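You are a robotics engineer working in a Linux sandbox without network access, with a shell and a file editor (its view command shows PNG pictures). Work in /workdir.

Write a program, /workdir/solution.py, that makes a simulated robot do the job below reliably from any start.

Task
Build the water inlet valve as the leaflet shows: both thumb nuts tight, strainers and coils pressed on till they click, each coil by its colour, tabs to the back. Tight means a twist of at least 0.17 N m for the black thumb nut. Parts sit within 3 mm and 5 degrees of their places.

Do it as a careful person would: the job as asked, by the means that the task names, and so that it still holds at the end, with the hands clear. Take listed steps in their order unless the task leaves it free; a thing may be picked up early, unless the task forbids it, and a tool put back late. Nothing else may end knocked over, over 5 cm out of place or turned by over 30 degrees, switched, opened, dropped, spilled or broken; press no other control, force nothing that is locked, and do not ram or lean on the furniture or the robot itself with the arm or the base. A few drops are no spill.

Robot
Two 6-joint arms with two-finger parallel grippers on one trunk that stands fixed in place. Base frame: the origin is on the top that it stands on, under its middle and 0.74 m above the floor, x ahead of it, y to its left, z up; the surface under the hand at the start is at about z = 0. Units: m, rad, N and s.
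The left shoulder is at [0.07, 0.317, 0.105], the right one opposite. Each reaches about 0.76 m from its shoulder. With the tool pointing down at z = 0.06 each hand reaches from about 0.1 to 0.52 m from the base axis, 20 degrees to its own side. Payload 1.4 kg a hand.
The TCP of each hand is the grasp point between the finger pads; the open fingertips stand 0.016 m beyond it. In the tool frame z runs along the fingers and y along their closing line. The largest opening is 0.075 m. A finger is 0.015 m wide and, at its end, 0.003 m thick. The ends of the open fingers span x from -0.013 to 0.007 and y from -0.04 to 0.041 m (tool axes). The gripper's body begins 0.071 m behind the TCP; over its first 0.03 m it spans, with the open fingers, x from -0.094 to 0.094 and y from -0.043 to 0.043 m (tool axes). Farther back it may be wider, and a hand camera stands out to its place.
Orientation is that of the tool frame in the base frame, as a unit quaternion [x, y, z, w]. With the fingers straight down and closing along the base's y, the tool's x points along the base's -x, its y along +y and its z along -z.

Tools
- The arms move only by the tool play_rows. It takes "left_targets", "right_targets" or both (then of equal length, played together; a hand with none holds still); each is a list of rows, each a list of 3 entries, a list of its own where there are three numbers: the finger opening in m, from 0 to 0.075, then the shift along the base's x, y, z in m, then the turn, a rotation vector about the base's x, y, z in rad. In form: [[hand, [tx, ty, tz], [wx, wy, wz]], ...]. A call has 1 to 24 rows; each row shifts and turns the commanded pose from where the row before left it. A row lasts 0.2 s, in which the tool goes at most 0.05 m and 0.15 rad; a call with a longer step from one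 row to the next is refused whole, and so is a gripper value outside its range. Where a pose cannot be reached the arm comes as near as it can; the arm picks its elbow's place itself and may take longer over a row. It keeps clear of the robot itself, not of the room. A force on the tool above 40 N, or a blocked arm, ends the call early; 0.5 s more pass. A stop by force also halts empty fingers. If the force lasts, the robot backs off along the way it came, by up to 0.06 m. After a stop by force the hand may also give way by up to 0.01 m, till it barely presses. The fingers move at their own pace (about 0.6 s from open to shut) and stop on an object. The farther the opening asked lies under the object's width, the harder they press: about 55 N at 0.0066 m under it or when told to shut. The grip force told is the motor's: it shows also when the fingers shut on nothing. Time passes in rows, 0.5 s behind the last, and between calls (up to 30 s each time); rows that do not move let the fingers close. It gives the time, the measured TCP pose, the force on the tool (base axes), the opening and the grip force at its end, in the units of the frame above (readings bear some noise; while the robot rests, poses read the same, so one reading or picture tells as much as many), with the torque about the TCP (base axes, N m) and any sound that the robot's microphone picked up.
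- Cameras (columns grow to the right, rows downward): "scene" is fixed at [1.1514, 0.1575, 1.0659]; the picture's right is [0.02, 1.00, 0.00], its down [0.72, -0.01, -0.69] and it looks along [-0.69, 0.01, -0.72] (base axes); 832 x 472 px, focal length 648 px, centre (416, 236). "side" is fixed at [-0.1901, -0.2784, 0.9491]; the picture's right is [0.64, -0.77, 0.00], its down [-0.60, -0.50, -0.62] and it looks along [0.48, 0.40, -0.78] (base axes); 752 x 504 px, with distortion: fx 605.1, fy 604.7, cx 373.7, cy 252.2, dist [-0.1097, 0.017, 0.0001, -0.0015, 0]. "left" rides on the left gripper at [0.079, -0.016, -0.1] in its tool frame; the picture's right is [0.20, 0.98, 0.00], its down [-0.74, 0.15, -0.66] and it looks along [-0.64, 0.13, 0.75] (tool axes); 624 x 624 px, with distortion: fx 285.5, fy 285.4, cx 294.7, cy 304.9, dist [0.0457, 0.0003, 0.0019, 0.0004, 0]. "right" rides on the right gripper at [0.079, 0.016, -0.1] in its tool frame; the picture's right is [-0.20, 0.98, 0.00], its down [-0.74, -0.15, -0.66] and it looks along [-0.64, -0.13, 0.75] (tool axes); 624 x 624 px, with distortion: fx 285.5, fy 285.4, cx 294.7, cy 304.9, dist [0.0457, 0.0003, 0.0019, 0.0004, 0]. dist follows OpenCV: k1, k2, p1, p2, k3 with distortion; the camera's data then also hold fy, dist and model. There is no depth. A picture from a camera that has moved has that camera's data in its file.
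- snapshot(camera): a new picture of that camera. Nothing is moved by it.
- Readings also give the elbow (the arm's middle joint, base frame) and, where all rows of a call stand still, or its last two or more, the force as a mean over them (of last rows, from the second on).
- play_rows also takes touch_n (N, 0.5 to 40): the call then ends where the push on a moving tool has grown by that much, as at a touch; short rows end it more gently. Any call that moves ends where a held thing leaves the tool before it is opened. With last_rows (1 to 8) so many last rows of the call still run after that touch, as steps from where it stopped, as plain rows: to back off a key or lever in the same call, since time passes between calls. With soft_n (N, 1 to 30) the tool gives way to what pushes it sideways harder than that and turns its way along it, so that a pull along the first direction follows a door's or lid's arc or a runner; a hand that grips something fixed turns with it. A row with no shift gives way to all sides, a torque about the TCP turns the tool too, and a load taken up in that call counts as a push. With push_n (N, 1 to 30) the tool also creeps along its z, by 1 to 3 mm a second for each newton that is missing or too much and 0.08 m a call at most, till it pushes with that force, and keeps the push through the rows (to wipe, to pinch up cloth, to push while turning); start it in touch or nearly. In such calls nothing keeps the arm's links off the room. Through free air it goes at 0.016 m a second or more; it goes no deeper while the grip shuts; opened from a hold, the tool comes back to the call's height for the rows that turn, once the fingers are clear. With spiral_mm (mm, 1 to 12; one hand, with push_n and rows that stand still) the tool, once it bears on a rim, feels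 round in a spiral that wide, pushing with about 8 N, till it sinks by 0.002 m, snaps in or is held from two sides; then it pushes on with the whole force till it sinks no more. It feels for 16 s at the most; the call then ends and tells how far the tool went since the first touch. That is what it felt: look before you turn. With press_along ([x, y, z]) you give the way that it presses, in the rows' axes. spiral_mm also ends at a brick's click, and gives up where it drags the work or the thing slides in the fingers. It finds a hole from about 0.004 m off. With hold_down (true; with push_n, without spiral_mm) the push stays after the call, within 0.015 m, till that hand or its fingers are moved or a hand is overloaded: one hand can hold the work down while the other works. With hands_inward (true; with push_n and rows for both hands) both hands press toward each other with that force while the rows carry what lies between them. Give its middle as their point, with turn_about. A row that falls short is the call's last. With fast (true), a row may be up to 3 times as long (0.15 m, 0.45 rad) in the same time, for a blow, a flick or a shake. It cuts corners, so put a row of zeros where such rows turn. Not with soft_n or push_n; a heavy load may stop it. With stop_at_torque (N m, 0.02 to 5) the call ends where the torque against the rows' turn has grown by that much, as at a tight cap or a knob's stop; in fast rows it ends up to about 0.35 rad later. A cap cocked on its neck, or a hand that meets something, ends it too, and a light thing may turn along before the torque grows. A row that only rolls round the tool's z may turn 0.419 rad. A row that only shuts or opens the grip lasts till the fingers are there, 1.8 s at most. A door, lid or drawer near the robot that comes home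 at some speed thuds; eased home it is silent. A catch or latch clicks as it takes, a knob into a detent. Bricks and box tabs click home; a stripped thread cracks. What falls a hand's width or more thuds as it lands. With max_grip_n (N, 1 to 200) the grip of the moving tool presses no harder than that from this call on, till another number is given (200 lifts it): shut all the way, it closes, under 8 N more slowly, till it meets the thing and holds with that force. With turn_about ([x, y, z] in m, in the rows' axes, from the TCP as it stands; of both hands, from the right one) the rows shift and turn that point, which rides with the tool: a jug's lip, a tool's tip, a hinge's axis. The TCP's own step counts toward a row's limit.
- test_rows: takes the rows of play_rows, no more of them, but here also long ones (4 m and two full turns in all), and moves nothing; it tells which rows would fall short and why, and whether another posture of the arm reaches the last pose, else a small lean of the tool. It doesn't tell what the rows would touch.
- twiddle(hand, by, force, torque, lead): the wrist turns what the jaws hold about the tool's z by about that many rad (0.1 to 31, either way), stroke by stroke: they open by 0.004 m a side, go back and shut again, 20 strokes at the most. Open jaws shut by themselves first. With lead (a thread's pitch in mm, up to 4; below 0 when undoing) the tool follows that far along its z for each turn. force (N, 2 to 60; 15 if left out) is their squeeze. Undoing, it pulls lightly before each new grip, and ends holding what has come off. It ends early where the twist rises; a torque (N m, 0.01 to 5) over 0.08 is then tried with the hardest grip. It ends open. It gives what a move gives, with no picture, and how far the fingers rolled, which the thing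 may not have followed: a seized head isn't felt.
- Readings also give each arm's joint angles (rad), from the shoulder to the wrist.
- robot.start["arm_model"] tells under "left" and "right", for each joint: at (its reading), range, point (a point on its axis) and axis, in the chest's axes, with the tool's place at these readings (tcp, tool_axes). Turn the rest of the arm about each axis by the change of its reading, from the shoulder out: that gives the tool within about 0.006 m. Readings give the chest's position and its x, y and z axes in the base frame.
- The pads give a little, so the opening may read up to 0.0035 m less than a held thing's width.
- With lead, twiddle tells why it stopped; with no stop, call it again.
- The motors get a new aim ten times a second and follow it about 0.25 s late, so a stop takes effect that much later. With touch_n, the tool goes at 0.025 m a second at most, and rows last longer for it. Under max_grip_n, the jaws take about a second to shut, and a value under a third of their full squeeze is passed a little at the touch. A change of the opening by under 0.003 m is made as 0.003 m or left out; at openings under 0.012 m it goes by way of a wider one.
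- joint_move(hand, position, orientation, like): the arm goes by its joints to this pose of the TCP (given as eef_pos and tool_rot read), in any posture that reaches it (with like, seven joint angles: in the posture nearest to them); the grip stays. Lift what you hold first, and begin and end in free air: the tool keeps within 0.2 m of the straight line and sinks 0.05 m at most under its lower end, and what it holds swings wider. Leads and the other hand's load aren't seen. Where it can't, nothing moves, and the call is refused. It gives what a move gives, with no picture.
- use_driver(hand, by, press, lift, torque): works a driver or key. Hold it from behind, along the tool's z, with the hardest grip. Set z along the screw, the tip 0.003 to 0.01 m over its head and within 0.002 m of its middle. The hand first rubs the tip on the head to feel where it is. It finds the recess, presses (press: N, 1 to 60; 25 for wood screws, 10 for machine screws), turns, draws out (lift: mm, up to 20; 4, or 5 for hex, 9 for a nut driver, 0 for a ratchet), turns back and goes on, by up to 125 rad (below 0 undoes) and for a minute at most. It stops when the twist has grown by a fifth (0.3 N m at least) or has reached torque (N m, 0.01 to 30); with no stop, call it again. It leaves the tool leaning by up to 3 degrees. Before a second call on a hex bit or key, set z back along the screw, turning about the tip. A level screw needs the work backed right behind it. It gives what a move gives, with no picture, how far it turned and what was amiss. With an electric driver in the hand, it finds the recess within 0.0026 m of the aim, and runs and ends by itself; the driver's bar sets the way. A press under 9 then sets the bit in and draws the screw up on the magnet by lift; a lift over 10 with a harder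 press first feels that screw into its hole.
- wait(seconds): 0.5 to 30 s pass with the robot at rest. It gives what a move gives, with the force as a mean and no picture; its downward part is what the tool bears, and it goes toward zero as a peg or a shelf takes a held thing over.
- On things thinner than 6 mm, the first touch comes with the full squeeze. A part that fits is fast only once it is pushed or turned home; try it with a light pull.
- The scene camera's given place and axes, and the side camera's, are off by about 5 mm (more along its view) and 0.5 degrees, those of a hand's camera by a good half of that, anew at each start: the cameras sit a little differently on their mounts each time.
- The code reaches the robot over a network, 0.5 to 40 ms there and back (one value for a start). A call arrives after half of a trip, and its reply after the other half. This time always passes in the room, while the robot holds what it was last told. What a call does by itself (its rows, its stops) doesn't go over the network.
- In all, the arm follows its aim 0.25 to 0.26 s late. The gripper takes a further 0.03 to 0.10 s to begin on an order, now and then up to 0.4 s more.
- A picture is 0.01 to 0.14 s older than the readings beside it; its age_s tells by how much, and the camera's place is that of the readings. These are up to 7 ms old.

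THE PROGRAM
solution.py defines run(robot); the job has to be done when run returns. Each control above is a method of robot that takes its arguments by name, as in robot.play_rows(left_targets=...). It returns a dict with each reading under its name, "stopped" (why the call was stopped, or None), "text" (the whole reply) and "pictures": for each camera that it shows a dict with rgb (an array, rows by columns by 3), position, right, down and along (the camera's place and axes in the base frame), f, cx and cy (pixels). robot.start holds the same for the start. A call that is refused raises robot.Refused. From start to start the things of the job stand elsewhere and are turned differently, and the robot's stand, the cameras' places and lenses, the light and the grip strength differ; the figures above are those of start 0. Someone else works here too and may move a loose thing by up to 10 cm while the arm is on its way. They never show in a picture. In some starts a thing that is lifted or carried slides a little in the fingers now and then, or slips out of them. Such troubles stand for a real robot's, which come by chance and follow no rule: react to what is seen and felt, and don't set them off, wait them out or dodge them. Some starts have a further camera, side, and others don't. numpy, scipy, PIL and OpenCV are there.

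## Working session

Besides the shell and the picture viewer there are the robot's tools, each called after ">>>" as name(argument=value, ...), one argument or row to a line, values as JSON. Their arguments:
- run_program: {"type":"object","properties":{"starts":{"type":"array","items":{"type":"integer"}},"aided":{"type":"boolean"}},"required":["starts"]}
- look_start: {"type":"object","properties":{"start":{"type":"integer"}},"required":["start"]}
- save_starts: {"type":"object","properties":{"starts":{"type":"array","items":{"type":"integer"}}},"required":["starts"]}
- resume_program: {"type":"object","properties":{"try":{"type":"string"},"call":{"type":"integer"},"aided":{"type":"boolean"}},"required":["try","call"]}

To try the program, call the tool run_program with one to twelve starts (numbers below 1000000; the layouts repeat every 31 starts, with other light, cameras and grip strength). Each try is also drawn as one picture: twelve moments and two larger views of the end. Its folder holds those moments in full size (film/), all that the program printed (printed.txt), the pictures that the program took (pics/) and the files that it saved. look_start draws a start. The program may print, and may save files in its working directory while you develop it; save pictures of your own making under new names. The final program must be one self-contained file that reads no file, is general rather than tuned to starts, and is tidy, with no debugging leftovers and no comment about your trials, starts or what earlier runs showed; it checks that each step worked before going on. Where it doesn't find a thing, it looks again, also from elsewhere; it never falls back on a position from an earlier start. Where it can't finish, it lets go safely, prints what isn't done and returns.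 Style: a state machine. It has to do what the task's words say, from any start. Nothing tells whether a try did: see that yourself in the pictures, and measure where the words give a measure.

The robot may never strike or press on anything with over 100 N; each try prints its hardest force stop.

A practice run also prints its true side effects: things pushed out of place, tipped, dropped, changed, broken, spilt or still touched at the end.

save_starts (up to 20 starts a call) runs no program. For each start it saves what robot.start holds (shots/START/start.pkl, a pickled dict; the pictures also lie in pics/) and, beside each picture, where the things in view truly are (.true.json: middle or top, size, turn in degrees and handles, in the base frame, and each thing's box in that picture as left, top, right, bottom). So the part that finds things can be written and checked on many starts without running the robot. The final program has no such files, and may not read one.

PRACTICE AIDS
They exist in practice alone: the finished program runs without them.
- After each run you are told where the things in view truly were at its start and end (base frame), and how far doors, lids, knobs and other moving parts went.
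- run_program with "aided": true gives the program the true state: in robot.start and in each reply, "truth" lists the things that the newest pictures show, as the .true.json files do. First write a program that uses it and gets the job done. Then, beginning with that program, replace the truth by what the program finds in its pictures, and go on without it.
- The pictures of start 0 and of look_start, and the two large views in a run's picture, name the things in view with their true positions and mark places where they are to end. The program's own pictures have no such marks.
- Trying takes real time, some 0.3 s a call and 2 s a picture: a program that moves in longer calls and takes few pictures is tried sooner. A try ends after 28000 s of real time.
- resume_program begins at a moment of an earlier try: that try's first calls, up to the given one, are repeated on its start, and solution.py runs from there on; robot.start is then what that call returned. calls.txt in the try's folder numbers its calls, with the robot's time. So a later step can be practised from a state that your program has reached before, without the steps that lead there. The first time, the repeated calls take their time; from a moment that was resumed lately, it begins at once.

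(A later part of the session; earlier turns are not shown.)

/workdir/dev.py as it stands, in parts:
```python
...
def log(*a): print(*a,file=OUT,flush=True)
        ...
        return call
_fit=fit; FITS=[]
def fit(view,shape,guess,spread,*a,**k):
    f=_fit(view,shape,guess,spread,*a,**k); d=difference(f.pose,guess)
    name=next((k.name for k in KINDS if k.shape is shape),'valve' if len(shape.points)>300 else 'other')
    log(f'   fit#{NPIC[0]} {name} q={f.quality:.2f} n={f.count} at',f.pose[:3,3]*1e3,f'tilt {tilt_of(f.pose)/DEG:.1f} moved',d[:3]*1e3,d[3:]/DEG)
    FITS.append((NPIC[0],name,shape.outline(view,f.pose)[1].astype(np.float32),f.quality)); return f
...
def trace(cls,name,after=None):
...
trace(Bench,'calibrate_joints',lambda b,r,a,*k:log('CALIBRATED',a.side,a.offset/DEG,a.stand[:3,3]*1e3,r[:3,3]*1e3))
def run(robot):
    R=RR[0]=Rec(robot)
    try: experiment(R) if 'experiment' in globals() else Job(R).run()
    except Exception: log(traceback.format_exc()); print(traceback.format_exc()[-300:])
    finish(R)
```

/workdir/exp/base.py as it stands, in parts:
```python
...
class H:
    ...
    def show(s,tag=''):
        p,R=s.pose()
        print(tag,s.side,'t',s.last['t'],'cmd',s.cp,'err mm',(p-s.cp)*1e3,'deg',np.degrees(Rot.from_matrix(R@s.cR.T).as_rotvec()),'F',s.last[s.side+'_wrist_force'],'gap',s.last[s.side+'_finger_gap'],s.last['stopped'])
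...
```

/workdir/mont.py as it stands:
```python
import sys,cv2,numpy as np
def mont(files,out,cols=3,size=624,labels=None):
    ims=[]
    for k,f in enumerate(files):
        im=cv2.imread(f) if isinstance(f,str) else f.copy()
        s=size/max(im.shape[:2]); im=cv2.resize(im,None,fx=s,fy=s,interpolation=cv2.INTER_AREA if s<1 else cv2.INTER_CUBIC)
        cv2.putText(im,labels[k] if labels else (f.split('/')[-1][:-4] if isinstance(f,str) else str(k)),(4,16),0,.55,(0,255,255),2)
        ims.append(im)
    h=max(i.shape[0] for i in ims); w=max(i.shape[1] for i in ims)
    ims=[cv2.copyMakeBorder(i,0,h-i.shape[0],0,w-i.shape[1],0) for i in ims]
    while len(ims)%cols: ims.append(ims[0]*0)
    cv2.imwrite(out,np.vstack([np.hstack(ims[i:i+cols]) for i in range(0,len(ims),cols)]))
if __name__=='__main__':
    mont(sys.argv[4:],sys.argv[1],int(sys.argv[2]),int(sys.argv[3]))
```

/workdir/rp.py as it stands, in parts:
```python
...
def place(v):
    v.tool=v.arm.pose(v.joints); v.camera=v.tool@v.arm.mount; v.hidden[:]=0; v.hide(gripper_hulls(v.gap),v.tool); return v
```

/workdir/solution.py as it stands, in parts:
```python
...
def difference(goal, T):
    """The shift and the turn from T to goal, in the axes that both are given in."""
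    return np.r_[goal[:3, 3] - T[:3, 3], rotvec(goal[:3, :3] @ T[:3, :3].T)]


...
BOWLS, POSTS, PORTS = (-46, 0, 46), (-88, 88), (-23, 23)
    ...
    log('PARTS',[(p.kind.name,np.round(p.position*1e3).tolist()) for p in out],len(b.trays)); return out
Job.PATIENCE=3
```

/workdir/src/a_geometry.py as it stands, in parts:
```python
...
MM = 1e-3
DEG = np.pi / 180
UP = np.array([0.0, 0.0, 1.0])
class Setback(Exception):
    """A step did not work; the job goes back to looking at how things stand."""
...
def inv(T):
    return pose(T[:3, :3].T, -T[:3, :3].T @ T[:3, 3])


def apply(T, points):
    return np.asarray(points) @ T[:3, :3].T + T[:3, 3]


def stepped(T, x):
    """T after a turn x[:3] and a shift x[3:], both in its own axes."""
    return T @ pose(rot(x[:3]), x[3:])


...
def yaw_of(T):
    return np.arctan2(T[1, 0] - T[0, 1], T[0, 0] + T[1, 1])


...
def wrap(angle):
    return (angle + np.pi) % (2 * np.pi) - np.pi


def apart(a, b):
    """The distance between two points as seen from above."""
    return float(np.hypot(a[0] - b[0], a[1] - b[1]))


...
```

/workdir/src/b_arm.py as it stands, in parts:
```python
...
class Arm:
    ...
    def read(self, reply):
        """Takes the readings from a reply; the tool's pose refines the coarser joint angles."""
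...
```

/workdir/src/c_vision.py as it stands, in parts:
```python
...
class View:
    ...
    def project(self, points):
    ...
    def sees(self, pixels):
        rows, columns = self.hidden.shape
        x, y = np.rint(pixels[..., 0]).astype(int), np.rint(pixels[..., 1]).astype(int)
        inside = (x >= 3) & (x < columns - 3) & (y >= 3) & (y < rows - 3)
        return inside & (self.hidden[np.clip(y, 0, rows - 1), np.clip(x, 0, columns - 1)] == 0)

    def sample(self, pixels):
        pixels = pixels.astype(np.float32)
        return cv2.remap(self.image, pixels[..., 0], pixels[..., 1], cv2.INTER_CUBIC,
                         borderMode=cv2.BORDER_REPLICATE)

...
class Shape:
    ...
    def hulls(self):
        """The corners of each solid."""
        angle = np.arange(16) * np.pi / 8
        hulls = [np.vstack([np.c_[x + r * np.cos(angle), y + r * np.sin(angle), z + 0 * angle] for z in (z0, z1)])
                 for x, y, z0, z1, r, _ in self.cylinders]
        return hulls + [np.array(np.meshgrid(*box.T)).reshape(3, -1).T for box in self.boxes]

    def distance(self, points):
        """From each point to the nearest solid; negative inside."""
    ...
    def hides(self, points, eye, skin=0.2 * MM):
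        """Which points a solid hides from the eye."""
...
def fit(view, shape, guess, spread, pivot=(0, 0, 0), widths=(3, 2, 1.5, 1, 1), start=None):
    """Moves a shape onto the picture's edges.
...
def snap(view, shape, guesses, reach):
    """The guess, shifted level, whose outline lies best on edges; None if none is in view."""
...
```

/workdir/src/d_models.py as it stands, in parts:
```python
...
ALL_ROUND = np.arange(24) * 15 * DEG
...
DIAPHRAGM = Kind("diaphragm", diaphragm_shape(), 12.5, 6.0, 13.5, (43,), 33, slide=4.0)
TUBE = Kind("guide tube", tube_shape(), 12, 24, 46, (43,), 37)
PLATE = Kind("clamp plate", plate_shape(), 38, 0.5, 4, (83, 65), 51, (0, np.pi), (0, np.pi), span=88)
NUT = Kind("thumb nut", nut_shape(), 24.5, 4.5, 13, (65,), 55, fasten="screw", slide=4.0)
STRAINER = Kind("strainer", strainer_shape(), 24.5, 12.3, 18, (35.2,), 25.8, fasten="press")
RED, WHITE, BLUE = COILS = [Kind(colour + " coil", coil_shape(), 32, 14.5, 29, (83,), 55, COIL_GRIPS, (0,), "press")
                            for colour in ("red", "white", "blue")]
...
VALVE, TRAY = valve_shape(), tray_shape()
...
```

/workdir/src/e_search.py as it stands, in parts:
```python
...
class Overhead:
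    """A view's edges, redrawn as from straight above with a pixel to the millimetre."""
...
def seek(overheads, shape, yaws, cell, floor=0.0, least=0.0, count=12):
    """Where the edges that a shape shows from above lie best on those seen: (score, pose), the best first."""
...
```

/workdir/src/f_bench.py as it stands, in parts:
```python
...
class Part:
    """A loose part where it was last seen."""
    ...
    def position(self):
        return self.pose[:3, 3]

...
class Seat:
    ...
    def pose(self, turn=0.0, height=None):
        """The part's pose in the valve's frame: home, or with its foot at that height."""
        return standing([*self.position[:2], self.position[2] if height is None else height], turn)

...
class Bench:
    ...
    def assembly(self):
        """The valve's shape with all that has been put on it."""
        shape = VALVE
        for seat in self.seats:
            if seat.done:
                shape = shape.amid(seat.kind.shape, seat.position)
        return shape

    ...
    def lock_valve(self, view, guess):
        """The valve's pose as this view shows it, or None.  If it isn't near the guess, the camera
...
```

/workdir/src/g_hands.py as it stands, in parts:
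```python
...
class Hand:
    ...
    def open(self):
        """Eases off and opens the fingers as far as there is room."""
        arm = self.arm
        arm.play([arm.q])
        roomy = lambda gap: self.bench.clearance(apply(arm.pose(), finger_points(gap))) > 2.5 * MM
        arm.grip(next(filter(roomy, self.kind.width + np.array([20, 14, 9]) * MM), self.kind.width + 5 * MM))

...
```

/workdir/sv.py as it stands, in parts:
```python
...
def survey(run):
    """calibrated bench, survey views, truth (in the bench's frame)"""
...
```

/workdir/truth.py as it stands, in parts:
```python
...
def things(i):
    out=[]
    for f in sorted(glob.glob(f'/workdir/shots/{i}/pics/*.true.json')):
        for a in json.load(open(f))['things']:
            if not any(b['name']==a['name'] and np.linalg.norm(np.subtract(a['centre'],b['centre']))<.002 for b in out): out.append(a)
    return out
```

```bash
cd /workdir && cat rp.py t34.py t35.py t33.py truth.py; ls runs | tail -30; cat calls.py
```

```text
exec(open('/workdir/lib.py').read())
from show import load
class Fake:
    def __init__(s,st): s.start=st
def replay(run):
    """yields (n, side, View(with read camera), last reply) for each snapshot"""
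    REC,FITS,S=load(run); st=REC[0][2]; b=Bench(Fake(st))
    for a in b.arms: b.calibrate_mount(a,st['pictures'][a.side])
    out={}; n=0
    for name,k,r in REC[1:]:
        if name=='snapshot':
            n+=1; side,p=list(r['pictures'].items())[0]; v=View({**p,'rgb':cv2.imdecode(p['rgb'],1)})
            v.truth=r.get('truth'); v.side=side
            if side in('left','right'):
                a=b.arms[side=='right']; v.joints=a.link.copy(); v.q=a.q.copy(); v.gap=a.gap; v.arm=a
            out[n]=v
        elif name!='test_rows':
            for a in b.arms:
                if a.side+'_eef_pos' in r: a.read(r)
    return b,out,REC
def place(v):
    v.tool=v.arm.pose(v.joints); v.camera=v.tool@v.arm.mount; v.hidden[:]=0; v.hide(gripper_hulls(v.gap),v.tool); return v
exec(open('/workdir/sv.py').read())
RINGS={'diaphragm':[(13.5,2.5),(3.1,11)],'guide tube':[(13.9,11),(13.9,13)],'thumb nut':[(13,7.5),(13,.6)],'strainer':[(17.5,10.8),(17.9,4)],'red coil':[(28.7,14),(29,9),(29,2.5)]}
def ring(view,shape,T,z,r):
    a=np.arange(24)*15*DEG; P=np.c_[r*np.cos(a),r*np.sin(a),z+0*a]*MM; px=view.project(apply(T,P)); ok=view.sees(px)&~shape.hides(P,apply(inv(T),view.camera[:3,3]))
    return np.median(view.sample(px[None])[0][ok],0) if ok.any() else np.zeros(3)
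rows=[]
for run in sys.argv[1:]:
    b,views,T,W,cal=survey(run); cal(); O=[Overhead(v) for v in views]; t=time.time()
    for kind in(DIAPHRAGM,TUBE,NUT,STRAINER,RED):
        for o in O:
            for s,P in seek([o],kind.shape,[0],MM,.003,.16):
                if np.abs(apply(inv(W),P[:3,3])[:2]/[.115,.06]).max()<1: continue
                v=o.view; G=[P] if kind is not RED else [stepped(P,[0,0,a,0,0,0]) for a in ALL_ROUND]
                G=snap(v,kind.shape,G,3)
                if G is None: continue
                f=fit(v,kind.shape,G,[.7*DEG,.7*DEG,10*DEG if kind is RED else 1e-4,3*MM,3*MM,2*MM],widths=(2,1.5,1,1))
                near=min(T,key=lambda a:apart(a['centre'],f.pose[:3,3])); d=apart(near['centre'],f.pose[:3,3]); nm=NAMES.get(near['name'],near['name'])
                true=d<.013 and(nm==kind.name or(kind is RED and nm.endswith(' coil')))
                full=len(kind.shape.points)
                rows.append((run,kind.name,true,nm if d<.05 else '-',s,f.quality,f.count,[ring(v,kind.shape,f.pose,*r) for r in RINGS[kind.name]+[(0,23)]],wrap(yaw_of(f.pose)-near['yaw']*DEG)/DEG,f.pose[:3,3]))
    print(run,time.time()-t)
pickle.dump(rows,open('det.pkl','wb'))
import pickle,numpy as np
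np.set_printoptions(precision=2,suppress=True,linewidth=200)
rows=pickle.load(open('det.pkl','rb'))
for k in('diaphragm','guide tube','thumb nut','strainer','red coil'):
    Tr=[r for r in rows if r[1]==k and r[2]]; F=sorted([r for r in rows if r[1]==k and not r[2]],key=lambda r:-r[5])
    print('==',k,len(Tr),len(F),'true q',np.percentile([r[5] for r in Tr],[0,10,50,100]),'n',np.percentile([r[6] for r in Tr],[0,10,50,100]))
    for r in Tr[::len(Tr)//(6 if k!='red coil' else 12)]+F[:5]: print('  ',r[2],r[3],'s %.2f q %.2f n %d'%r[4:7],*[c.astype(int) for c in r[7]],'%.0f'%r[8] if k=='red coil' else '')
exec(open('/workdir/sv.py').read())
ims=[]
for run in sys.argv[1:]:
    b,views,T,W,cal=survey(run); cal(); O=[Overhead(v) for v in views]
    P=np.mgrid[-.02:.5:.001,-.76:.76:.001,.015:1][...,0].transpose(1,2,0); acc=np.zeros(P.shape,np.float32); best=np.full(P.shape[:2],9.)
    for v in views:
        px=v.project(P); ok=v.sees(px)&((P-v.camera[:3,3])@v.camera[:3,2]>.05); d=np.linalg.norm((P-v.camera[:3,3])[...,:2],axis=2); m=ok&(d<best); acc[m]=v.sample(px)[m]; best[m]=d[m]
    im=np.ascontiguousarray(acc.clip(0,255).astype(np.uint8)[...,::-1])
    for o in O:
        for s,Q in seek([o],DIAPHRAGM.shape,[0],MM,.003,.33):
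            cv2.circle(im,(int((Q[1,3]+.76)*1e3),int((Q[0,3]+.02)*1e3)),20,(0,0,255),1)
    for a in T:
        if 'tray' in a['name']:
            c=apply(standing(a['centre'],a['yaw']*DEG),np.array([[1,1,0],[1,-1,0],[-1,-1,0],[-1,1,0]])*np.array(a['size'])/2); cv2.polylines(im,[np.rint((c[:,[1,0]]+[.76,.02])*1e3).astype(np.int32)],True,(0,255,0))
    ims.append(im)
cv2.imwrite('v/s.png',np.vstack(ims))
import json,glob,pickle,numpy as np
def things(i):
    out=[]
    for f in sorted(glob.glob(f'/workdir/shots/{i}/pics/*.true.json')):
        for a in json.load(open(f))['things']:
            if not any(b['name']==a['name'] and np.linalg.norm(np.subtract(a['centre'],b['centre']))<.002 for b in out): out.append(a)
    return out
003_start0
004_start1
004_start2
004_start4
004_start9
005_start15
005_start6
006_start11
006_start23
006_start25
007_start0
007_start3
007_start5
008_start0
008_start3
009_start9
010_start0
011_start11
011_start23
012_start11
012_start23
013_start23
014_start23
015_start23
016_start23
017_start31
017_start40
017_start42
017_start46
import sys
from show import *
REC,F,S=load(sys.argv[1]); n=0
for i,(nm,k,r) in enumerate(REC):
    if nm=='snapshot': n+=1
    if int(sys.argv[2])<=i<=int(sys.argv[3]):
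        if nm=='snapshot': print(i,'snap',n,[(t['name'],t['centre'],t.get('yaw'),t.get('tilt')) for t in r.get('truth',[]) if len(sys.argv)>4 and sys.argv[4] in t['name']])
        elif nm!='test_rows':
            s=k.get('hand') or ('left' if 'left_targets' in k else 'right'); T=k.get(s+'_targets',[])
            print(i,nm,len(T),round(T[-1][0],4) if T else '',np.round(sum(np.array(x[1]) for x in T)*1e3,1) if T else '',r['t'],r[s+'_eef_pos'],r[s+'_joint angles'],r[s+'_wrist_force'],r[s+'_ft_torque'],r[s+'_finger_gap'],r[s+'_gripper_force'],[l for l in r['text'].split('\n') if 'heard' in l or 'stopped' in l])
```

View /workdir/start0/pics/000_scene.png

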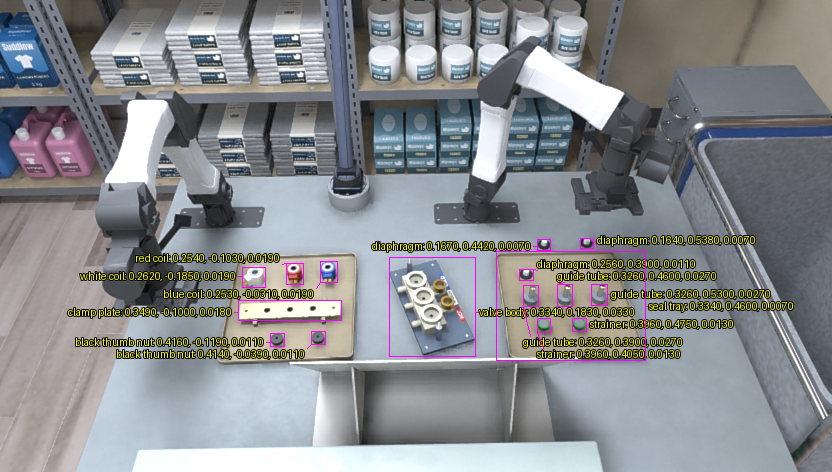

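```bash
cd /workdir && python t35.py && cat lib.py && python - <<'E'
from truth import things
for a in things(0): print(a)
E
```

```text
== diaphragm 44 431 true q [0.75 0.81 0.85 0.95] n [26.  70.8 91.  93. ]
   True diaphragm s 0.47 q 0.91 n 91 [254 254 254] [66 66 67] [153 160 158] 
   True diaphragm s 0.47 q 0.85 n 91 [246 245 242] [72 72 72] [179 167 140] 
   True diaphragm s 0.49 q 0.85 n 92 [254 254 254] [85 87 90] [187 197 201] 
   True diaphragm s 0.25 q 0.88 n 58 [237 253 254] [ 87  97 101] [202 208 182] 
   True diaphragm s 0.44 q 0.89 n 91 [218 234 233] [49 54 56] [146 146 122] 
   True diaphragm s 0.54 q 0.95 n 91 [219 225 227] [52 54 57] [157 151 137] 
   True diaphragm s 0.46 q 0.83 n 91 [232 234 235] [62 65 70] [156 169 175] 
   False guide tube s 0.32 q 0.75 n 91 [164 167 169] [202 208 209] [202 188 154] 
   False guide tube s 0.28 q 0.73 n 92 [111 108 100] [147 151 158] [173 165 145] 
   False guide tube s 0.30 q 0.73 n 91 [108 107 104] [159 163 172] [175 170 155] 
   False guide tube s 0.25 q 0.72 n 92 [ 99 100  98] [146 153 164] [151 147 134] 
   False guide tube s 0.27 q 0.68 n 91 [168 170 172] [188 195 203] [207 195 168] 
== guide tube 45 318 true q [0.4  0.71 0.8  0.89] n [ 55.   89.8 121.  123. ]
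   True guide tube s 0.22 q 0.80 n 107 [163 167 171] [167 173 176] [168 157 129] 
   True guide tube s 0.26 q 0.75 n 121 [182 189 193] [187 193 197] [189 175 143] 
   True guide tube s 0.32 q 0.80 n 122 [156 162 169] [163 169 173] [168 160 141] 
   True guide tube s 0.36 q 0.85 n 122 [201 208 217] [206 215 223] [202 191 165] 
   True guide tube s 0.30 q 0.84 n 119 [173 190 203] [170 193 204] [168 170 147] 
   True guide tube s 0.29 q 0.77 n 121 [142 152 165] [145 154 167] [156 148 127] 
   True guide tube s 0.25 q 0.71 n 123 [119 127 136] [122 130 139] [131 126 111] 
   False seal tray s 0.29 q 0.85 n 120 [169 190 200] [160 170 177] [167 170 154] 
   False seal tray s 0.28 q 0.83 n 121 [161 181 193] [165 183 193] [170 171 143] 
   False seal tray s 0.23 q 0.77 n 121 [127 139 147] [132 144 148] [134 135 114] 
   False diaphragm s 0.51 q 0.76 n 98 [56 57 57] [56 57 57] [135 140 138] 
   False diaphragm s 0.44 q 0.73 n 118 [75 77 77] [76 77 77] [171 178 176] 
== thumb nut 32 467 true q [0.46 0.82 0.88 0.96] n [45.  58.5 67.  68. ]
   True thumb nut s 0.40 q 0.96 n 66 [93 96 97] [13 14 15] [215 203 171] 
   True thumb nut s 0.43 q 0.92 n 68 [90 96 98] [15 18 21] [221 213 177] 
   True thumb nut s 0.39 q 0.82 n 68 [90 93 96] [11  9 11] [190 181 158] 
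   True thumb nut s 0.25 q 0.84 n 45 [112 116 118] [10 11 11] [190 182 157] 
   True thumb nut s 0.38 q 0.92 n 67 [111 110 107] [14 14 13] [190 172 140] 
   True thumb nut s 0.39 q 0.92 n 68 [ 94  97 104] [8 8 8] [173 164 147] 
   True thumb nut s 0.39 q 0.92 n 67 [87 89 95] [12 12 12] [176 166 146] 
   False strainer s 0.34 q 0.69 n 67 [148 159 168] [147 156 166] [145 139 121] 
   False strainer s 0.32 q 0.69 n 67 [143 158 163] [147 156 165] [154 146 125] 
   False strainer s 0.28 q 0.69 n 68 [149 176 173] [156 173 182] [174 179 148] 
   False white coil s 0.40 q 0.69 n 67 [134 132 128] [54 51 46] [151 136 112] 
   False strainer s 0.32 q 0.69 n 68 [177 205 207] [179 198 205] [162 164 139] 
== strainer 29 442 true q [0.83 0.84 0.89 0.94] n [43.  65.6 81.  82. ]
   True strainer s 0.35 q 0.83 n 82 [148 202 160] [221 229 230] [211 198 162] 
   True strainer s 0.42 q 0.92 n 82 [ 80 168 100] [167 171 171] [181 170 138] 
   True strainer s 0.19 q 0.90 n 43 [120 174 136] [203 211 218] [163 157 136] 
   True strainer s 0.37 q 0.89 n 81 [121 173 135] [200 208 214] [172 163 140] 
   True strainer s 0.43 q 0.93 n 81 [ 88 157 109] [178 201 208] [154 163 133] 
   True strainer s 0.36 q 0.88 n 81 [ 67 153  94] [134 148 152] [143 143 115] 
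   True strainer s 0.43 q 0.90 n 80 [ 65 136  86] [148 157 167] [145 139 120] 
   True strainer s 0.42 q 0.88 n 81 [113 194 143] [204 215 224] [191 185 163] 
   False blue coil s 0.45 q 0.65 n 78 [252 254 254] [71 71 76] [156 149 137] 
   False blue coil s 0.39 q 0.65 n 78 [244 240 240] [82 82 88] [162 156 148] 
   False thumb nut s 0.29 q 0.65 n 81 [ 97  98 101] [ 92  94 100] [170 161 145] 
   False blue coil s 0.46 q 0.65 n 76 [241 242 246] [73 73 73] [145 142 130] 
   False thumb nut s 0.34 q 0.65 n 81 [93 96 91] [87 92 95] [215 206 171] 
== red coil 46 168 true q [0.25 0.67 0.86 0.96] n [ 90. 121. 151. 158.]
   True blue coil s 0.36 q 0.90 n 114 [ 98 145 234] [235 238 239] [10 16 39] [177 165 141] -124
   True white coil s 0.38 q 0.84 n 155 [227 234 225] [157 163 161] [43 44 39] [101  96  76] 0
   True blue coil s 0.26 q 0.87 n 135 [ 90 138 222] [173 182 187] [ 9 25 59] [187 180 150] 68
   True white coil s 0.26 q 0.62 n 152 [254 254 254] [254 254 254] [72 74 69] [168 162 135] -1
   True blue coil s 0.16 q 0.25 n 141 [168 180 169] [121 136 152] [ 79 122 207] [205 198 166] 87
   True blue coil s 0.33 q 0.86 n 149 [ 70 103 177] [157 162 167] [ 5 13 36] [142 134 111] -1
   True red coil s 0.34 q 0.81 n 156 [169  90  90] [237 240 242] [52 44 39] [134 124 106] 0
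   True white coil s 0.37 q 0.80 n 139 [253 253 252] [181 186 189] [68 69 65] [170 160 140] -1
   True blue coil s 0.39 q 0.82 n 156 [139 164 232] [254 254 253] [60 62 64] [157 149 130] -0
   True white coil s 0.38 q 0.80 n 152 [252 248 236] [150 147 143] [56 54 48] [134 118  91] -1
   True red coil s 0.34 q 0.91 n 153 [198  81  74] [166 157 155] [37  4  3] [150 133 106] -1
   True blue coil s 0.39 q 0.93 n 151 [ 94 142 235] [198 197 198] [10 24 58] [198 181 153] -1
   True blue coil s 0.27 q 0.88 n 106 [ 73 111 197] [167 172 183] [ 4 15 42] [152 143 125] 65
   True red coil s 0.29 q 0.96 n 90 [193  82  80] [181 185 194] [36  5  4] [146 135 114] 0
   True white coil s 0.26 q 0.84 n 93 [233 230 229] [170 173 177] [60 61 60] [147 139 121] 70
   True blue coil s 0.35 q 0.85 n 152 [142 167 229] [244 239 238] [89 88 89] [163 161 149] -0
   False guide tube s 0.20 q 0.38 n 107 [167 158 136] [193 198 202] [139 143 146] [191 178 147] -150
   False thumb nut s 0.19 q 0.38 n 132 [134 129 107] [53 51 43] [90 96 99] [224 218 176] 42
   False thumb nut s 0.16 q 0.37 n 133 [121 114  96] [51 49 42] [84 85 87] [220 208 175] -63
   False diaphragm s 0.21 q 0.37 n 76 [160 164 150] [68 78 81] [254 254 254] [196 200 176] -22
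   False thumb nut s 0.20 q 0.37 n 133 [147 142 116] [60 61 53] [ 96 102 105] [234 228 185] 32
import glob,pickle,sys,os
for _f in sorted(glob.glob('/workdir/src/*.py')): exec(compile(open(_f).read(),_f,'exec'))
np.set_printoptions(precision=3,suppress=True,linewidth=170)
from mont import mont
def draw(view,shape,T,s=3,im=None,col=(0,255,0)):
    P,px,n=shape.outline(view,T)
    if im is None: im=cv2.resize(view.rgb[:,:,::-1],None,fx=s,fy=s,interpolation=cv2.INTER_CUBIC)
    for p in px: cv2.circle(im,tuple(np.rint((p+.5)*s-.5).astype(int).tolist()),1,col,-1)
    return im
{'name': 'valve body', 'centre': [0.334, 0.183, 0.033], 'size': [0.22, 0.108, 0.065], 'yaw': -162.0, 'tilt': 0, 'foot_top_z': [0.0, 0.065], 'box': [-35, 294, 36, 363]}
{'name': 'diaphragm', 'centre': [0.167, 0.442, 0.007], 'size': [0.029, 0.029, 0.014], 'yaw': 27.0, 'tilt': 0, 'foot_top_z': [0.0, 0.014], 'box': [148, 147, 192, 192]}
{'name': 'guide tube', 'centre': [0.326, 0.53, 0.027], 'size': [0.029, 0.029, 0.046], 'yaw': -90.0, 'tilt': 0, 'foot_top_z': [0.004, 0.05], 'box': [247, 328, 276, 374]}
{'name': 'diaphragm', 'centre': [0.164, 0.538, 0.007], 'size': [0.029, 0.029, 0.014], 'yaw': -103.0, 'tilt': 0, 'foot_top_z': [0.0, 0.014], 'box': [281, 176, 319, 216]}
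{'name': 'guide tube', 'centre': [0.326, 0.46, 0.027], 'size': [0.029, 0.029, 0.046], 'yaw': -90.0, 'tilt': 0, 'foot_top_z': [0.004, 0.05], 'box': [195, 319, 212, 352]}
{'name': 'diaphragm', 'centre': [0.256, 0.39, 0.011], 'size': [0.029, 0.029, 0.014], 'yaw': -90.0, 'tilt': 0, 'foot_top_z': [0.004, 0.018], 'box': [98, 247, 135, 277]}
{'name': 'guide tube', 'centre': [0.326, 0.39, 0.027], 'size': [0.029, 0.029, 0.046], 'yaw': -90.0, 'tilt': 0, 'foot_top_z': [0.004, 0.05], 'box': [109, 305, 131, 322]}
{'name': 'clamp plate', 'centre': [0.349, -0.1, 0.018], 'size': [0.204, 0.038, 0.004], 'yaw': -89.0, 'tilt': 0, 'foot_top_z': [0.016, 0.02]}
{'name': 'black thumb nut', 'centre': [0.414, -0.039, 0.011], 'size': [0.025, 0.025, 0.013], 'yaw': -89.0, 'tilt': 0, 'foot_top_z': [0.004, 0.017]}
{'name': 'strainer', 'centre': [0.396, 0.475, 0.013], 'size': [0.025, 0.025, 0.018], 'yaw': -90.0, 'tilt': 0, 'foot_top_z': [0.004, 0.022], 'box': [197, 363, 220, 385]}
{'name': 'black thumb nut', 'centre': [0.416, -0.119, 0.011], 'size': [0.025, 0.025, 0.013], 'yaw': -89.0, 'tilt': 0, 'foot_top_z': [0.004, 0.017]}
{'name': 'strainer', 'centre': [0.396, 0.405, 0.013], 'size': [0.025, 0.025, 0.018], 'yaw': -90.0, 'tilt': 0, 'foot_top_z': [0.004, 0.022]}
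{'name': 'red coil', 'centre': [0.254, -0.103, 0.019], 'size': [0.032, 0.039, 0.029], 'yaw': -89.0, 'tilt': 0, 'foot_top_z': [0.004, 0.033]}
{'name': 'white coil', 'centre': [0.262, -0.185, 0.019], 'size': [0.032, 0.039, 0.029], 'yaw': -142.0, 'tilt': 0, 'foot_top_z': [0.004, 0.033]}
{'name': 'blue coil', 'centre': [0.253, -0.031, 0.019], 'size': [0.032, 0.039, 0.029], 'yaw': -89.0, 'tilt': 0, 'foot_top_z': [0.004, 0.033]}
{'name': 'seal tray', 'centre': [0.334, 0.46, 0.007], 'size': [0.26, 0.27, 0.014], 'yaw': -90.0, 'tilt': 0, 'foot_top_z': [0.0, 0.014], 'box': [7, 182, 349, 418]}
```

```bash
cd /workdir && cat >> src/e_search.py <<'E'


def overheads(views):
    return [Overhead(view) for view in views]


def over_valve(bench, point, margin=0.0):
    return bool((np.abs(apply(inv(bench.valve), point)[:2]) < np.array([0.11, 0.054]) + margin).all())


def find_valve(views, bench):
    """Where the valve stands, as far as a camera that may point a little aside can tell."""
    candidates = [(score, guess, overhead.view) for overhead in overheads(views)
                  for score, guess in seek([overhead], bench.assembly(), np.arange(72) * 5 * DEG, 4 * MM, count=1)]
    for _, guess, view in sorted(candidates, key=lambda candidate: -candidate[0])[:3]:
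        if bench.lock_valve(view, guess) is not None:
            return guess
    raise Setback("the valve is not to be seen")


def find_trays(views, bench):
    rim = np.array([(x, y, 0) for x in np.arange(-0.12, 0.121, 0.02) for y in np.arange(-0.12, 0.121, 0.02)])
    found = seek(overheads(views), TRAY, np.arange(90) * 2 * DEG, 2.5 * MM, least=0.15, count=6)
    return [T for _, T in found if not any(over_valve(bench, point) for point in apply(T, rim))][:2]


def ring_colour(view, shape, T, height, radius):
    """The colour of a level circle, given in millimetres, on a shape."""
    points = np.c_[radius * np.cos(ALL_ROUND), radius * np.sin(ALL_ROUND), height + 0 * ALL_ROUND] * MM
    pixels = view.project(apply(T, points))
    shown = view.sees(pixels) & ~shape.hides(points, apply(inv(T), view.camera[:3, 3]))
    return np.median(view.sample(pixels[None])[0][shown], 0) + 1 if shown.any() else np.full(3, np.nan)


def recognise(view, kind, T):
    """Which kind of part the colours tell of, where the outline of that kind was found; or None."""
    colour = lambda height, radius: ring_colour(view, kind.shape, T, height, radius)
    grey = lambda rgb: np.ptp(rgb) < 0.25 * rgb.max()
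    if kind is DIAPHRAGM:
        right = colour(13.5, 2.5).min() > 1.9 * colour(3.1, 11).max()
    elif kind is TUBE:
        collar = colour(13.9, 11)
        right = grey(collar) and collar.mean() > 0.7 * colour(0, 23).mean()
    elif kind is NUT:
        head = colour(13, 7.5)
        right = grey(head) and head.mean() < 0.8 * colour(0, 23).mean()
    elif kind is STRAINER:
        red, green, blue = colour(17.5, 10.8)
        right = green > red + 25 and green > blue + 12
    elif kind in COILS:
        red, green, blue = band = colour(28.7, 14)
        if not colour(29, 2.5).mean() < 0.65 * colour(29, 9).mean():
            return None
        return RED if red > blue + 35 else BLUE if blue > red + 45 else WHITE if band.mean() > colour(0, 26).mean() else None
    else:
        right = True
    return kind if right else None


def identify(view, kind, guess):
    """A part of that shape near the guess: (how well it is seen, its kind, its pose), or None."""
    turns = ALL_ROUND if kind in COILS else (0,)
    guess = snap(view, kind.shape, [stepped(guess, [0, 0, turn, 0, 0, 0]) for turn in turns], 8 if kind is PLATE else 3)
    if guess is None:
        return None
    doubt = [0.7 * DEG, 0.7 * DEG, 1e-4 if kind.grips is None else 10 * DEG, 3 * MM, 3 * MM, 2 * MM]
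    found = fit(view, kind.shape, guess, doubt, widths=(3, 2, 1.5, 1, 1) if kind is PLATE else (2, 1.5, 1, 1))
    kind = recognise(view, kind, found.pose) if found.quality > 0.55 else None
    if kind is None:
        return None
    corners = apply(found.pose, np.vstack(kind.shape.hulls()))
    around = np.vstack([corners, 2 * found.pose[:3, 3] * [1, 1, 0] + corners * [-1, -1, 1]])
    slant = apart(view.camera[:3, 3], found.pose[:3, 3]) / view.camera[2, 3]
    return found.quality + 0.8 * (view.sees(view.project(around)).mean() - 1) - 0.1 * slant, kind, found.pose


def find_parts(views, bench):
    """The upright loose parts that the views show."""
    tops = overheads(views)
    sightings = [identify(top.view, kind, guess) for kind in (DIAPHRAGM, TUBE, NUT, STRAINER, RED) for top in tops
                 for _, guess in seek([top], kind.shape, [0], MM, 3 * MM, 0.16)
                 if not over_valve(bench, guess[:3, 3], 5 * MM)]
    sightings += [identify(view, PLATE, guess) for floor in (2 * MM, 16 * MM)
                  for _, guess in seek(tops, PLATE.shape, np.arange(90) * 2 * DEG, 2 * MM, floor, 0.22, 3)
                  if not over_valve(bench, guess[:3, 3]) for view in views]
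    parts = []
    for merit, kind, T in sorted(filter(None, sightings), key=lambda sighting: -sighting[0]):
        if merit > 0.45 and all(part.kind.shape.distance(apply(inv(part.pose), [T[:3, 3] + UP * 2 * MM]))[0] > 8 * MM
                                for part in parts):
            parts.append(Part(kind, T))
    return parts
E
cat > t36.py <<'E'
exec(open('/workdir/sv.py').read())
for run in sys.argv[1:]:
    b,views,T,W,cal=survey(run); t=time.time()
    for v in views: place(v)
    g=find_valve(views,b); print(run,'valve',(g[:2,3]-W[:2,3])*1e3,wrap(yaw_of(g)-yaw_of(W))/DEG,'%.1fs'%(time.time()-t)); cal(); t=time.time()
    b.trays=find_trays(views,b)
    for Q in b.trays:
        a=min((a for a in T if 'tray' in a['name']),key=lambda a:apart(a['centre'],Q[:3,3]),default=None)
        print('  tray',Q[:2,3],a and (Q[:2,3]-a['centre'][:2])*1e3,a and wrap(2*(yaw_of(Q)-(a['yaw']+90)*DEG))/2/DEG,'%.1fs'%(time.time()-t))
    t=time.time(); P=find_parts(views,b); print('  parts',len(P),'%.1fs'%(time.time()-t))
    for p in P:
        a=min(T,key=lambda a:apart(a['centre'],p.position)+.02*('tray' in a['name'])); d=apart(a['centre'],p.position)
        print('    %-12s %-16s'%(p.kind.name,a['name']),np.round(p.position*1e3),'d %.1f'%(d*1e3),'z %.1f'%((p.position[2]-a['foot_top_z'][0])*1e3),'yaw %.0f'%(wrap(yaw_of(p.pose)-a['yaw']*DEG)/DEG) if p.kind.grips else '')
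E
python t36.py 017_start31 017_start40 > a.txt 2>&1 & python t36.py 017_start42 017_start46 > b.txt 2>&1; wait; cat a.txt b.txt
```

```text
017_start31 valve [-2.     3.974] 1.9999999999999774 7.1s
  tray [ 0.323 -0.103] [-6.5 -1.5] -89.00000000000001 1.6s
  tray [0.335 0.462] [1.  2.5] -90.0 1.6s
  parts 14 14.9s
    diaphragm    diaphragm        [169. 444.   3.] d 2.8 z 3.3 
    red coil     red coil         [ 249. -100.    5.] d 6.1 z 0.7 yaw 1
    strainer     strainer         [400. 473.   3.] d 4.0 z -0.8 
    thumb nut    black thumb nut  [ 416. -125.    1.] d 6.5 z -2.6 
    strainer     strainer         [399. 403.   2.] d 3.9 z -2.2 
    blue coil    blue coil        [247. -28.   6.] d 6.9 z 1.8 yaw -0
    thumb nut    black thumb nut  [413. -42.   3.] d 3.2 z -0.7 
    guide tube   guide tube       [329. 389.   3.] d 2.9 z -0.8 
    diaphragm    diaphragm        [256. 389.   4.] d 1.0 z 0.4 
    diaphragm    diaphragm        [168. 540.   2.] d 4.9 z 2.4 
    white coil   white coil       [ 260. -185.    5.] d 1.9 z 0.9 yaw -0
    clamp plate  clamp plate      [ 349. -104.   19.] d 4.2 z 2.8 yaw 180
    guide tube   guide tube       [327. 459.   3.] d 1.5 z -1.3 
    guide tube   guide tube       [330. 532.   5.] d 4.2 z 0.7 
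017_start40 valve [-8.    11.549] -2.9999999999999916 5.6s
  tray [0.28  0.213] [-4.   2.5] -90.0 1.2s
  tray [ 0.277 -0.347] [-6.5  2.5] -90.0 1.2s
  parts 14 12.5s
    diaphragm    diaphragm        [109. 186.   2.] d 0.4 z 2.3 
    blue coil    blue coil        [ 203. -279.    4.] d 7.5 z 0.0 yaw -0
    diaphragm    diaphragm        [205. 139.   4.] d 0.7 z 0.4 
    thumb nut    black thumb nut  [ 369. -374.    1.] d 4.7 z -3.0 
    strainer     strainer         [346. 226.   2.] d 1.1 z -1.9 
    strainer     strainer         [346. 156.   3.] d 0.8 z -1.2 
    thumb nut    black thumb nut  [ 365. -291.    1.] d 5.7 z -3.1 
    guide tube   guide tube       [276. 138.   4.] d 1.8 z -0.1 
    red coil     red coil         [ 199. -377.    4.] d 9.0 z 0.0 yaw 0
    guide tube   guide tube       [276. 211.   2.] d 0.7 z -1.6 
    diaphragm    diaphragm        [117. 363.   3.] d 4.5 z 2.6 
    guide tube   guide tube       [273. 282.   1.] d 3.1 z -2.6 
    white coil   white coil       [ 228. -455.    1.] d 2.8 z -2.5 yaw -1
    clamp plate  clamp plate      [ 299. -351.   12.] d 5.0 z -3.7 yaw 180
017_start42 valve [-5.     9.641] 0.9999999999999887 6.9s
  tray [0.335 0.462] [1.  2.5] 88.0 1.5s
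  tray [ 0.33  -0.105] [-4. -5.] 0.0 1.5s
  parts 14 14.4s
    strainer     strainer         [401. 474.   3.] d 4.9 z -0.7 
    thumb nut    black thumb nut  [ 422. -121.    1.] d 1.6 z -3.4 
    blue coil    blue coil        [254. -29.   8.] d 6.2 z 3.7 yaw 1
    diaphragm    diaphragm        [260. 464.   6.] d 5.2 z 1.9 
    red coil     red coil         [ 258. -101.    0.] d 2.5 z -3.6 yaw -1
    diaphragm    diaphragm        [259. 394.   5.] d 4.7 z 1.4 
    thumb nut    black thumb nut  [420. -41.   1.] d 1.0 z -2.9 
    diaphragm    diaphragm        [230. 531.   4.] d 7.6 z -0.0 
    guide tube   guide tube       [330. 460.   4.] d 3.8 z 0.4 
    strainer     strainer         [401. 404.   3.] d 5.2 z -1.3 
    guide tube   guide tube       [329. 389.   4.] d 3.2 z -0.2 
    clamp plate  clamp plate      [ 353. -104.   18.] d 4.2 z 2.5 yaw 179
    guide tube   guide tube       [332. 532.   3.] d 6.7 z -0.9 
    white coil   white coil       [ 257. -174.    2.] d 3.8 z -1.9 yaw 0
017_start46 valve [  1.    -15.871] -1.9999999999999774 5.9s
  tray [0.282 0.22 ] [-1.5 10. ] 0.0 1.2s
  tray [ 0.28  -0.355] [-4. -5.] -90.0 1.2s
  parts 15 13.8s
    diaphragm    diaphragm        [202. 256.   2.] d 2.4 z -1.7 
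    blue coil    blue coil        [ 206. -279.    6.] d 4.2 z 2.1 yaw -0
    strainer     strainer         [348. 225.   1.] d 1.6 z -3.3 
    thumb nut    black thumb nut  [ 370. -292.    3.] d 2.0 z -0.7 
    thumb nut    black thumb nut  [ 371. -369.    4.] d 1.2 z -0.3 
    strainer     strainer         [347. 155.   1.] d 1.0 z -3.1 
    red coil     red coil         [ 206. -348.    5.] d 4.4 z 1.4 yaw -0
    guide tube   guide tube       [277. 141.   1.] d 1.7 z -3.2 
    diaphragm    diaphragm        [207. 142.   3.] d 2.1 z -1.1 
    guide tube   guide tube       [277. 212.   1.] d 2.1 z -3.1 
    diaphragm    diaphragm        [ 14. 172.   1.] d 2.9 z 0.9 
    guide tube   guide tube       [277. 280.   1.] d 1.2 z -3.2 
    white coil   white coil       [ 169. -456.    7.] d 3.1 z 2.8 yaw -1
    clamp plate  clamp plate      [ 304. -349.   16.] d 1.5 z -0.4 yaw 180
    clamp plate  guide tube       [281. 612.   3.] d 332.3 z -0.6 yaw 89
```

```bash
cd /workdir && python - <<'E'
import re
s=open('src/e_search.py').read()
s=s.replace("""    else:
        right = True
    return kind if right else None""","""    else:
        holes = [[ring_colour(view, kind.shape, stepped(T, [0, 0, 0, x * MM, 0, 0]), 4, radius).mean()
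                  for radius in (2, 11)] for x in BOWLS]
        right = sum(hole < 0.85 * face for hole, face in holes) >= 2
    return kind if right else None""")
s=s.replace("""        if merit > 0.45 and all(part.kind.shape.distance(apply(inv(part.pose), [T[:3, 3] + UP * 2 * MM]))[0] > 8 * MM
                                for part in parts):
            parts.append(Part(kind, T))""","""        wanted = sum(seat.kind is kind and not seat.done for seat in bench.seats)
        if (merit > 0.45 and sum(part.kind is kind for part in parts) < wanted
                and all(part.kind.shape.distance(apply(inv(part.pose), [T[:3, 3]]))[0] > 10 * MM for part in parts)):
            parts.append(Part(kind, T))""")
open('src/e_search.py','w').write(s)
s=open('dev.py').read()
s=s.replace("def run(robot):","""trace(Bench,'survey',lambda b,r,*a:log('SURVEYED',NPIC[0],len(r)))
def quiet(name):
    f=globals()[name]
    def g(*a,**k):
        QUIET[0]+=1
        try: r=f(*a,**k)
        finally: QUIET[0]-=1
        if name=='find_parts': log('PARTS',[(p.kind.name,np.round(p.position*1e3).tolist(),round(yaw_of(p.pose)/DEG)) for p in r])
        if name=='find_trays': log('TRAYS',[(np.round(T[:2,3]*1e3).tolist(),round(yaw_of(T)/DEG)) for T in r])
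        return r
    globals()[name]=g
for n_ in('find_parts','find_trays','find_valve'): quiet(n_)
def run(robot):""")
s=s.replace("""    f=_fit(view,shape,guess,spread,*a,**k); d=difference(f.pose,guess)
""","""    f=_fit(view,shape,guess,spread,*a,**k); d=difference(f.pose,guess)
    if QUIET[0]: return f
""").replace("_fit=fit; FITS=[]","_fit=fit; FITS=[]; QUIET=[0]")
s+="Job.PATIENCE=3\n"
open('dev.py','w').write(s)
E
python t36.py 017_start31 017_start40 > a.txt 2>&1 & python t36.py 017_start42 017_start46 > b.txt 2>&1; wait; grep -h "parts\|plate" a.txt b.txt; cat src/*.py dev.py > solution.py; python -c "import ast;ast.parse(open('solution.py').read())"
```

```text
  parts 14 14.9s
    clamp plate  clamp plate      [ 349. -104.   19.] d 4.2 z 2.8 yaw 180
  parts 14 12.3s
    clamp plate  clamp plate      [ 299. -351.   12.] d 5.0 z -3.7 yaw 180
  parts 14 13.7s
    clamp plate  clamp plate      [ 353. -104.   18.] d 4.2 z 2.5 yaw 179
  parts 14 13.7s
    clamp plate  clamp plate      [ 304. -349.   16.] d 1.5 z -0.4 yaw 180
```

```bash
cd /workdir && ls runs | tail -3 && wc -l solution.py && tail -22 solution.py
```

```text
017_start40
017_start42
017_start46
1877 solution.py
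trace(Hand,'swing_limit',lambda h,r,*a:log(' LIMIT %.2f'%r))
trace(Hand,'regrip',lambda h,r,*a:log(' REGRIP',h.arm.gap,'z %.1f'%((h.arm.pose()[2,3]-TIP)*1e3)))
trace(Hand,'tighten',lambda h,r,ax,*a:log(' TIGHTEN',r,'swing %.2f'%h.swing(ax)))
trace(Bench,'calibrate_joints',lambda b,r,a,*k:log('CALIBRATED',a.side,a.offset/DEG,a.stand[:3,3]*1e3,r[:3,3]*1e3))
trace(Bench,'survey',lambda b,r,*a:log('SURVEYED',NPIC[0],len(r)))
def quiet(name):
    f=globals()[name]
    def g(*a,**k):
        QUIET[0]+=1
        try: r=f(*a,**k)
        finally: QUIET[0]-=1
        if name=='find_parts': log('PARTS',[(p.kind.name,np.round(p.position*1e3).tolist(),round(yaw_of(p.pose)/DEG)) for p in r])
        if name=='find_trays': log('TRAYS',[(np.round(T[:2,3]*1e3).tolist(),round(yaw_of(T)/DEG)) for T in r])
        return r
    globals()[name]=g
for n_ in('find_parts','find_trays','find_valve'): quiet(n_)
def run(robot):
    R=RR[0]=Rec(robot)
    try: experiment(R) if 'experiment' in globals() else Job(R).run()
    except Exception: log(traceback.format_exc()); print(traceback.format_exc()[-300:])
    finish(R)
Job.PATIENCE=3
```

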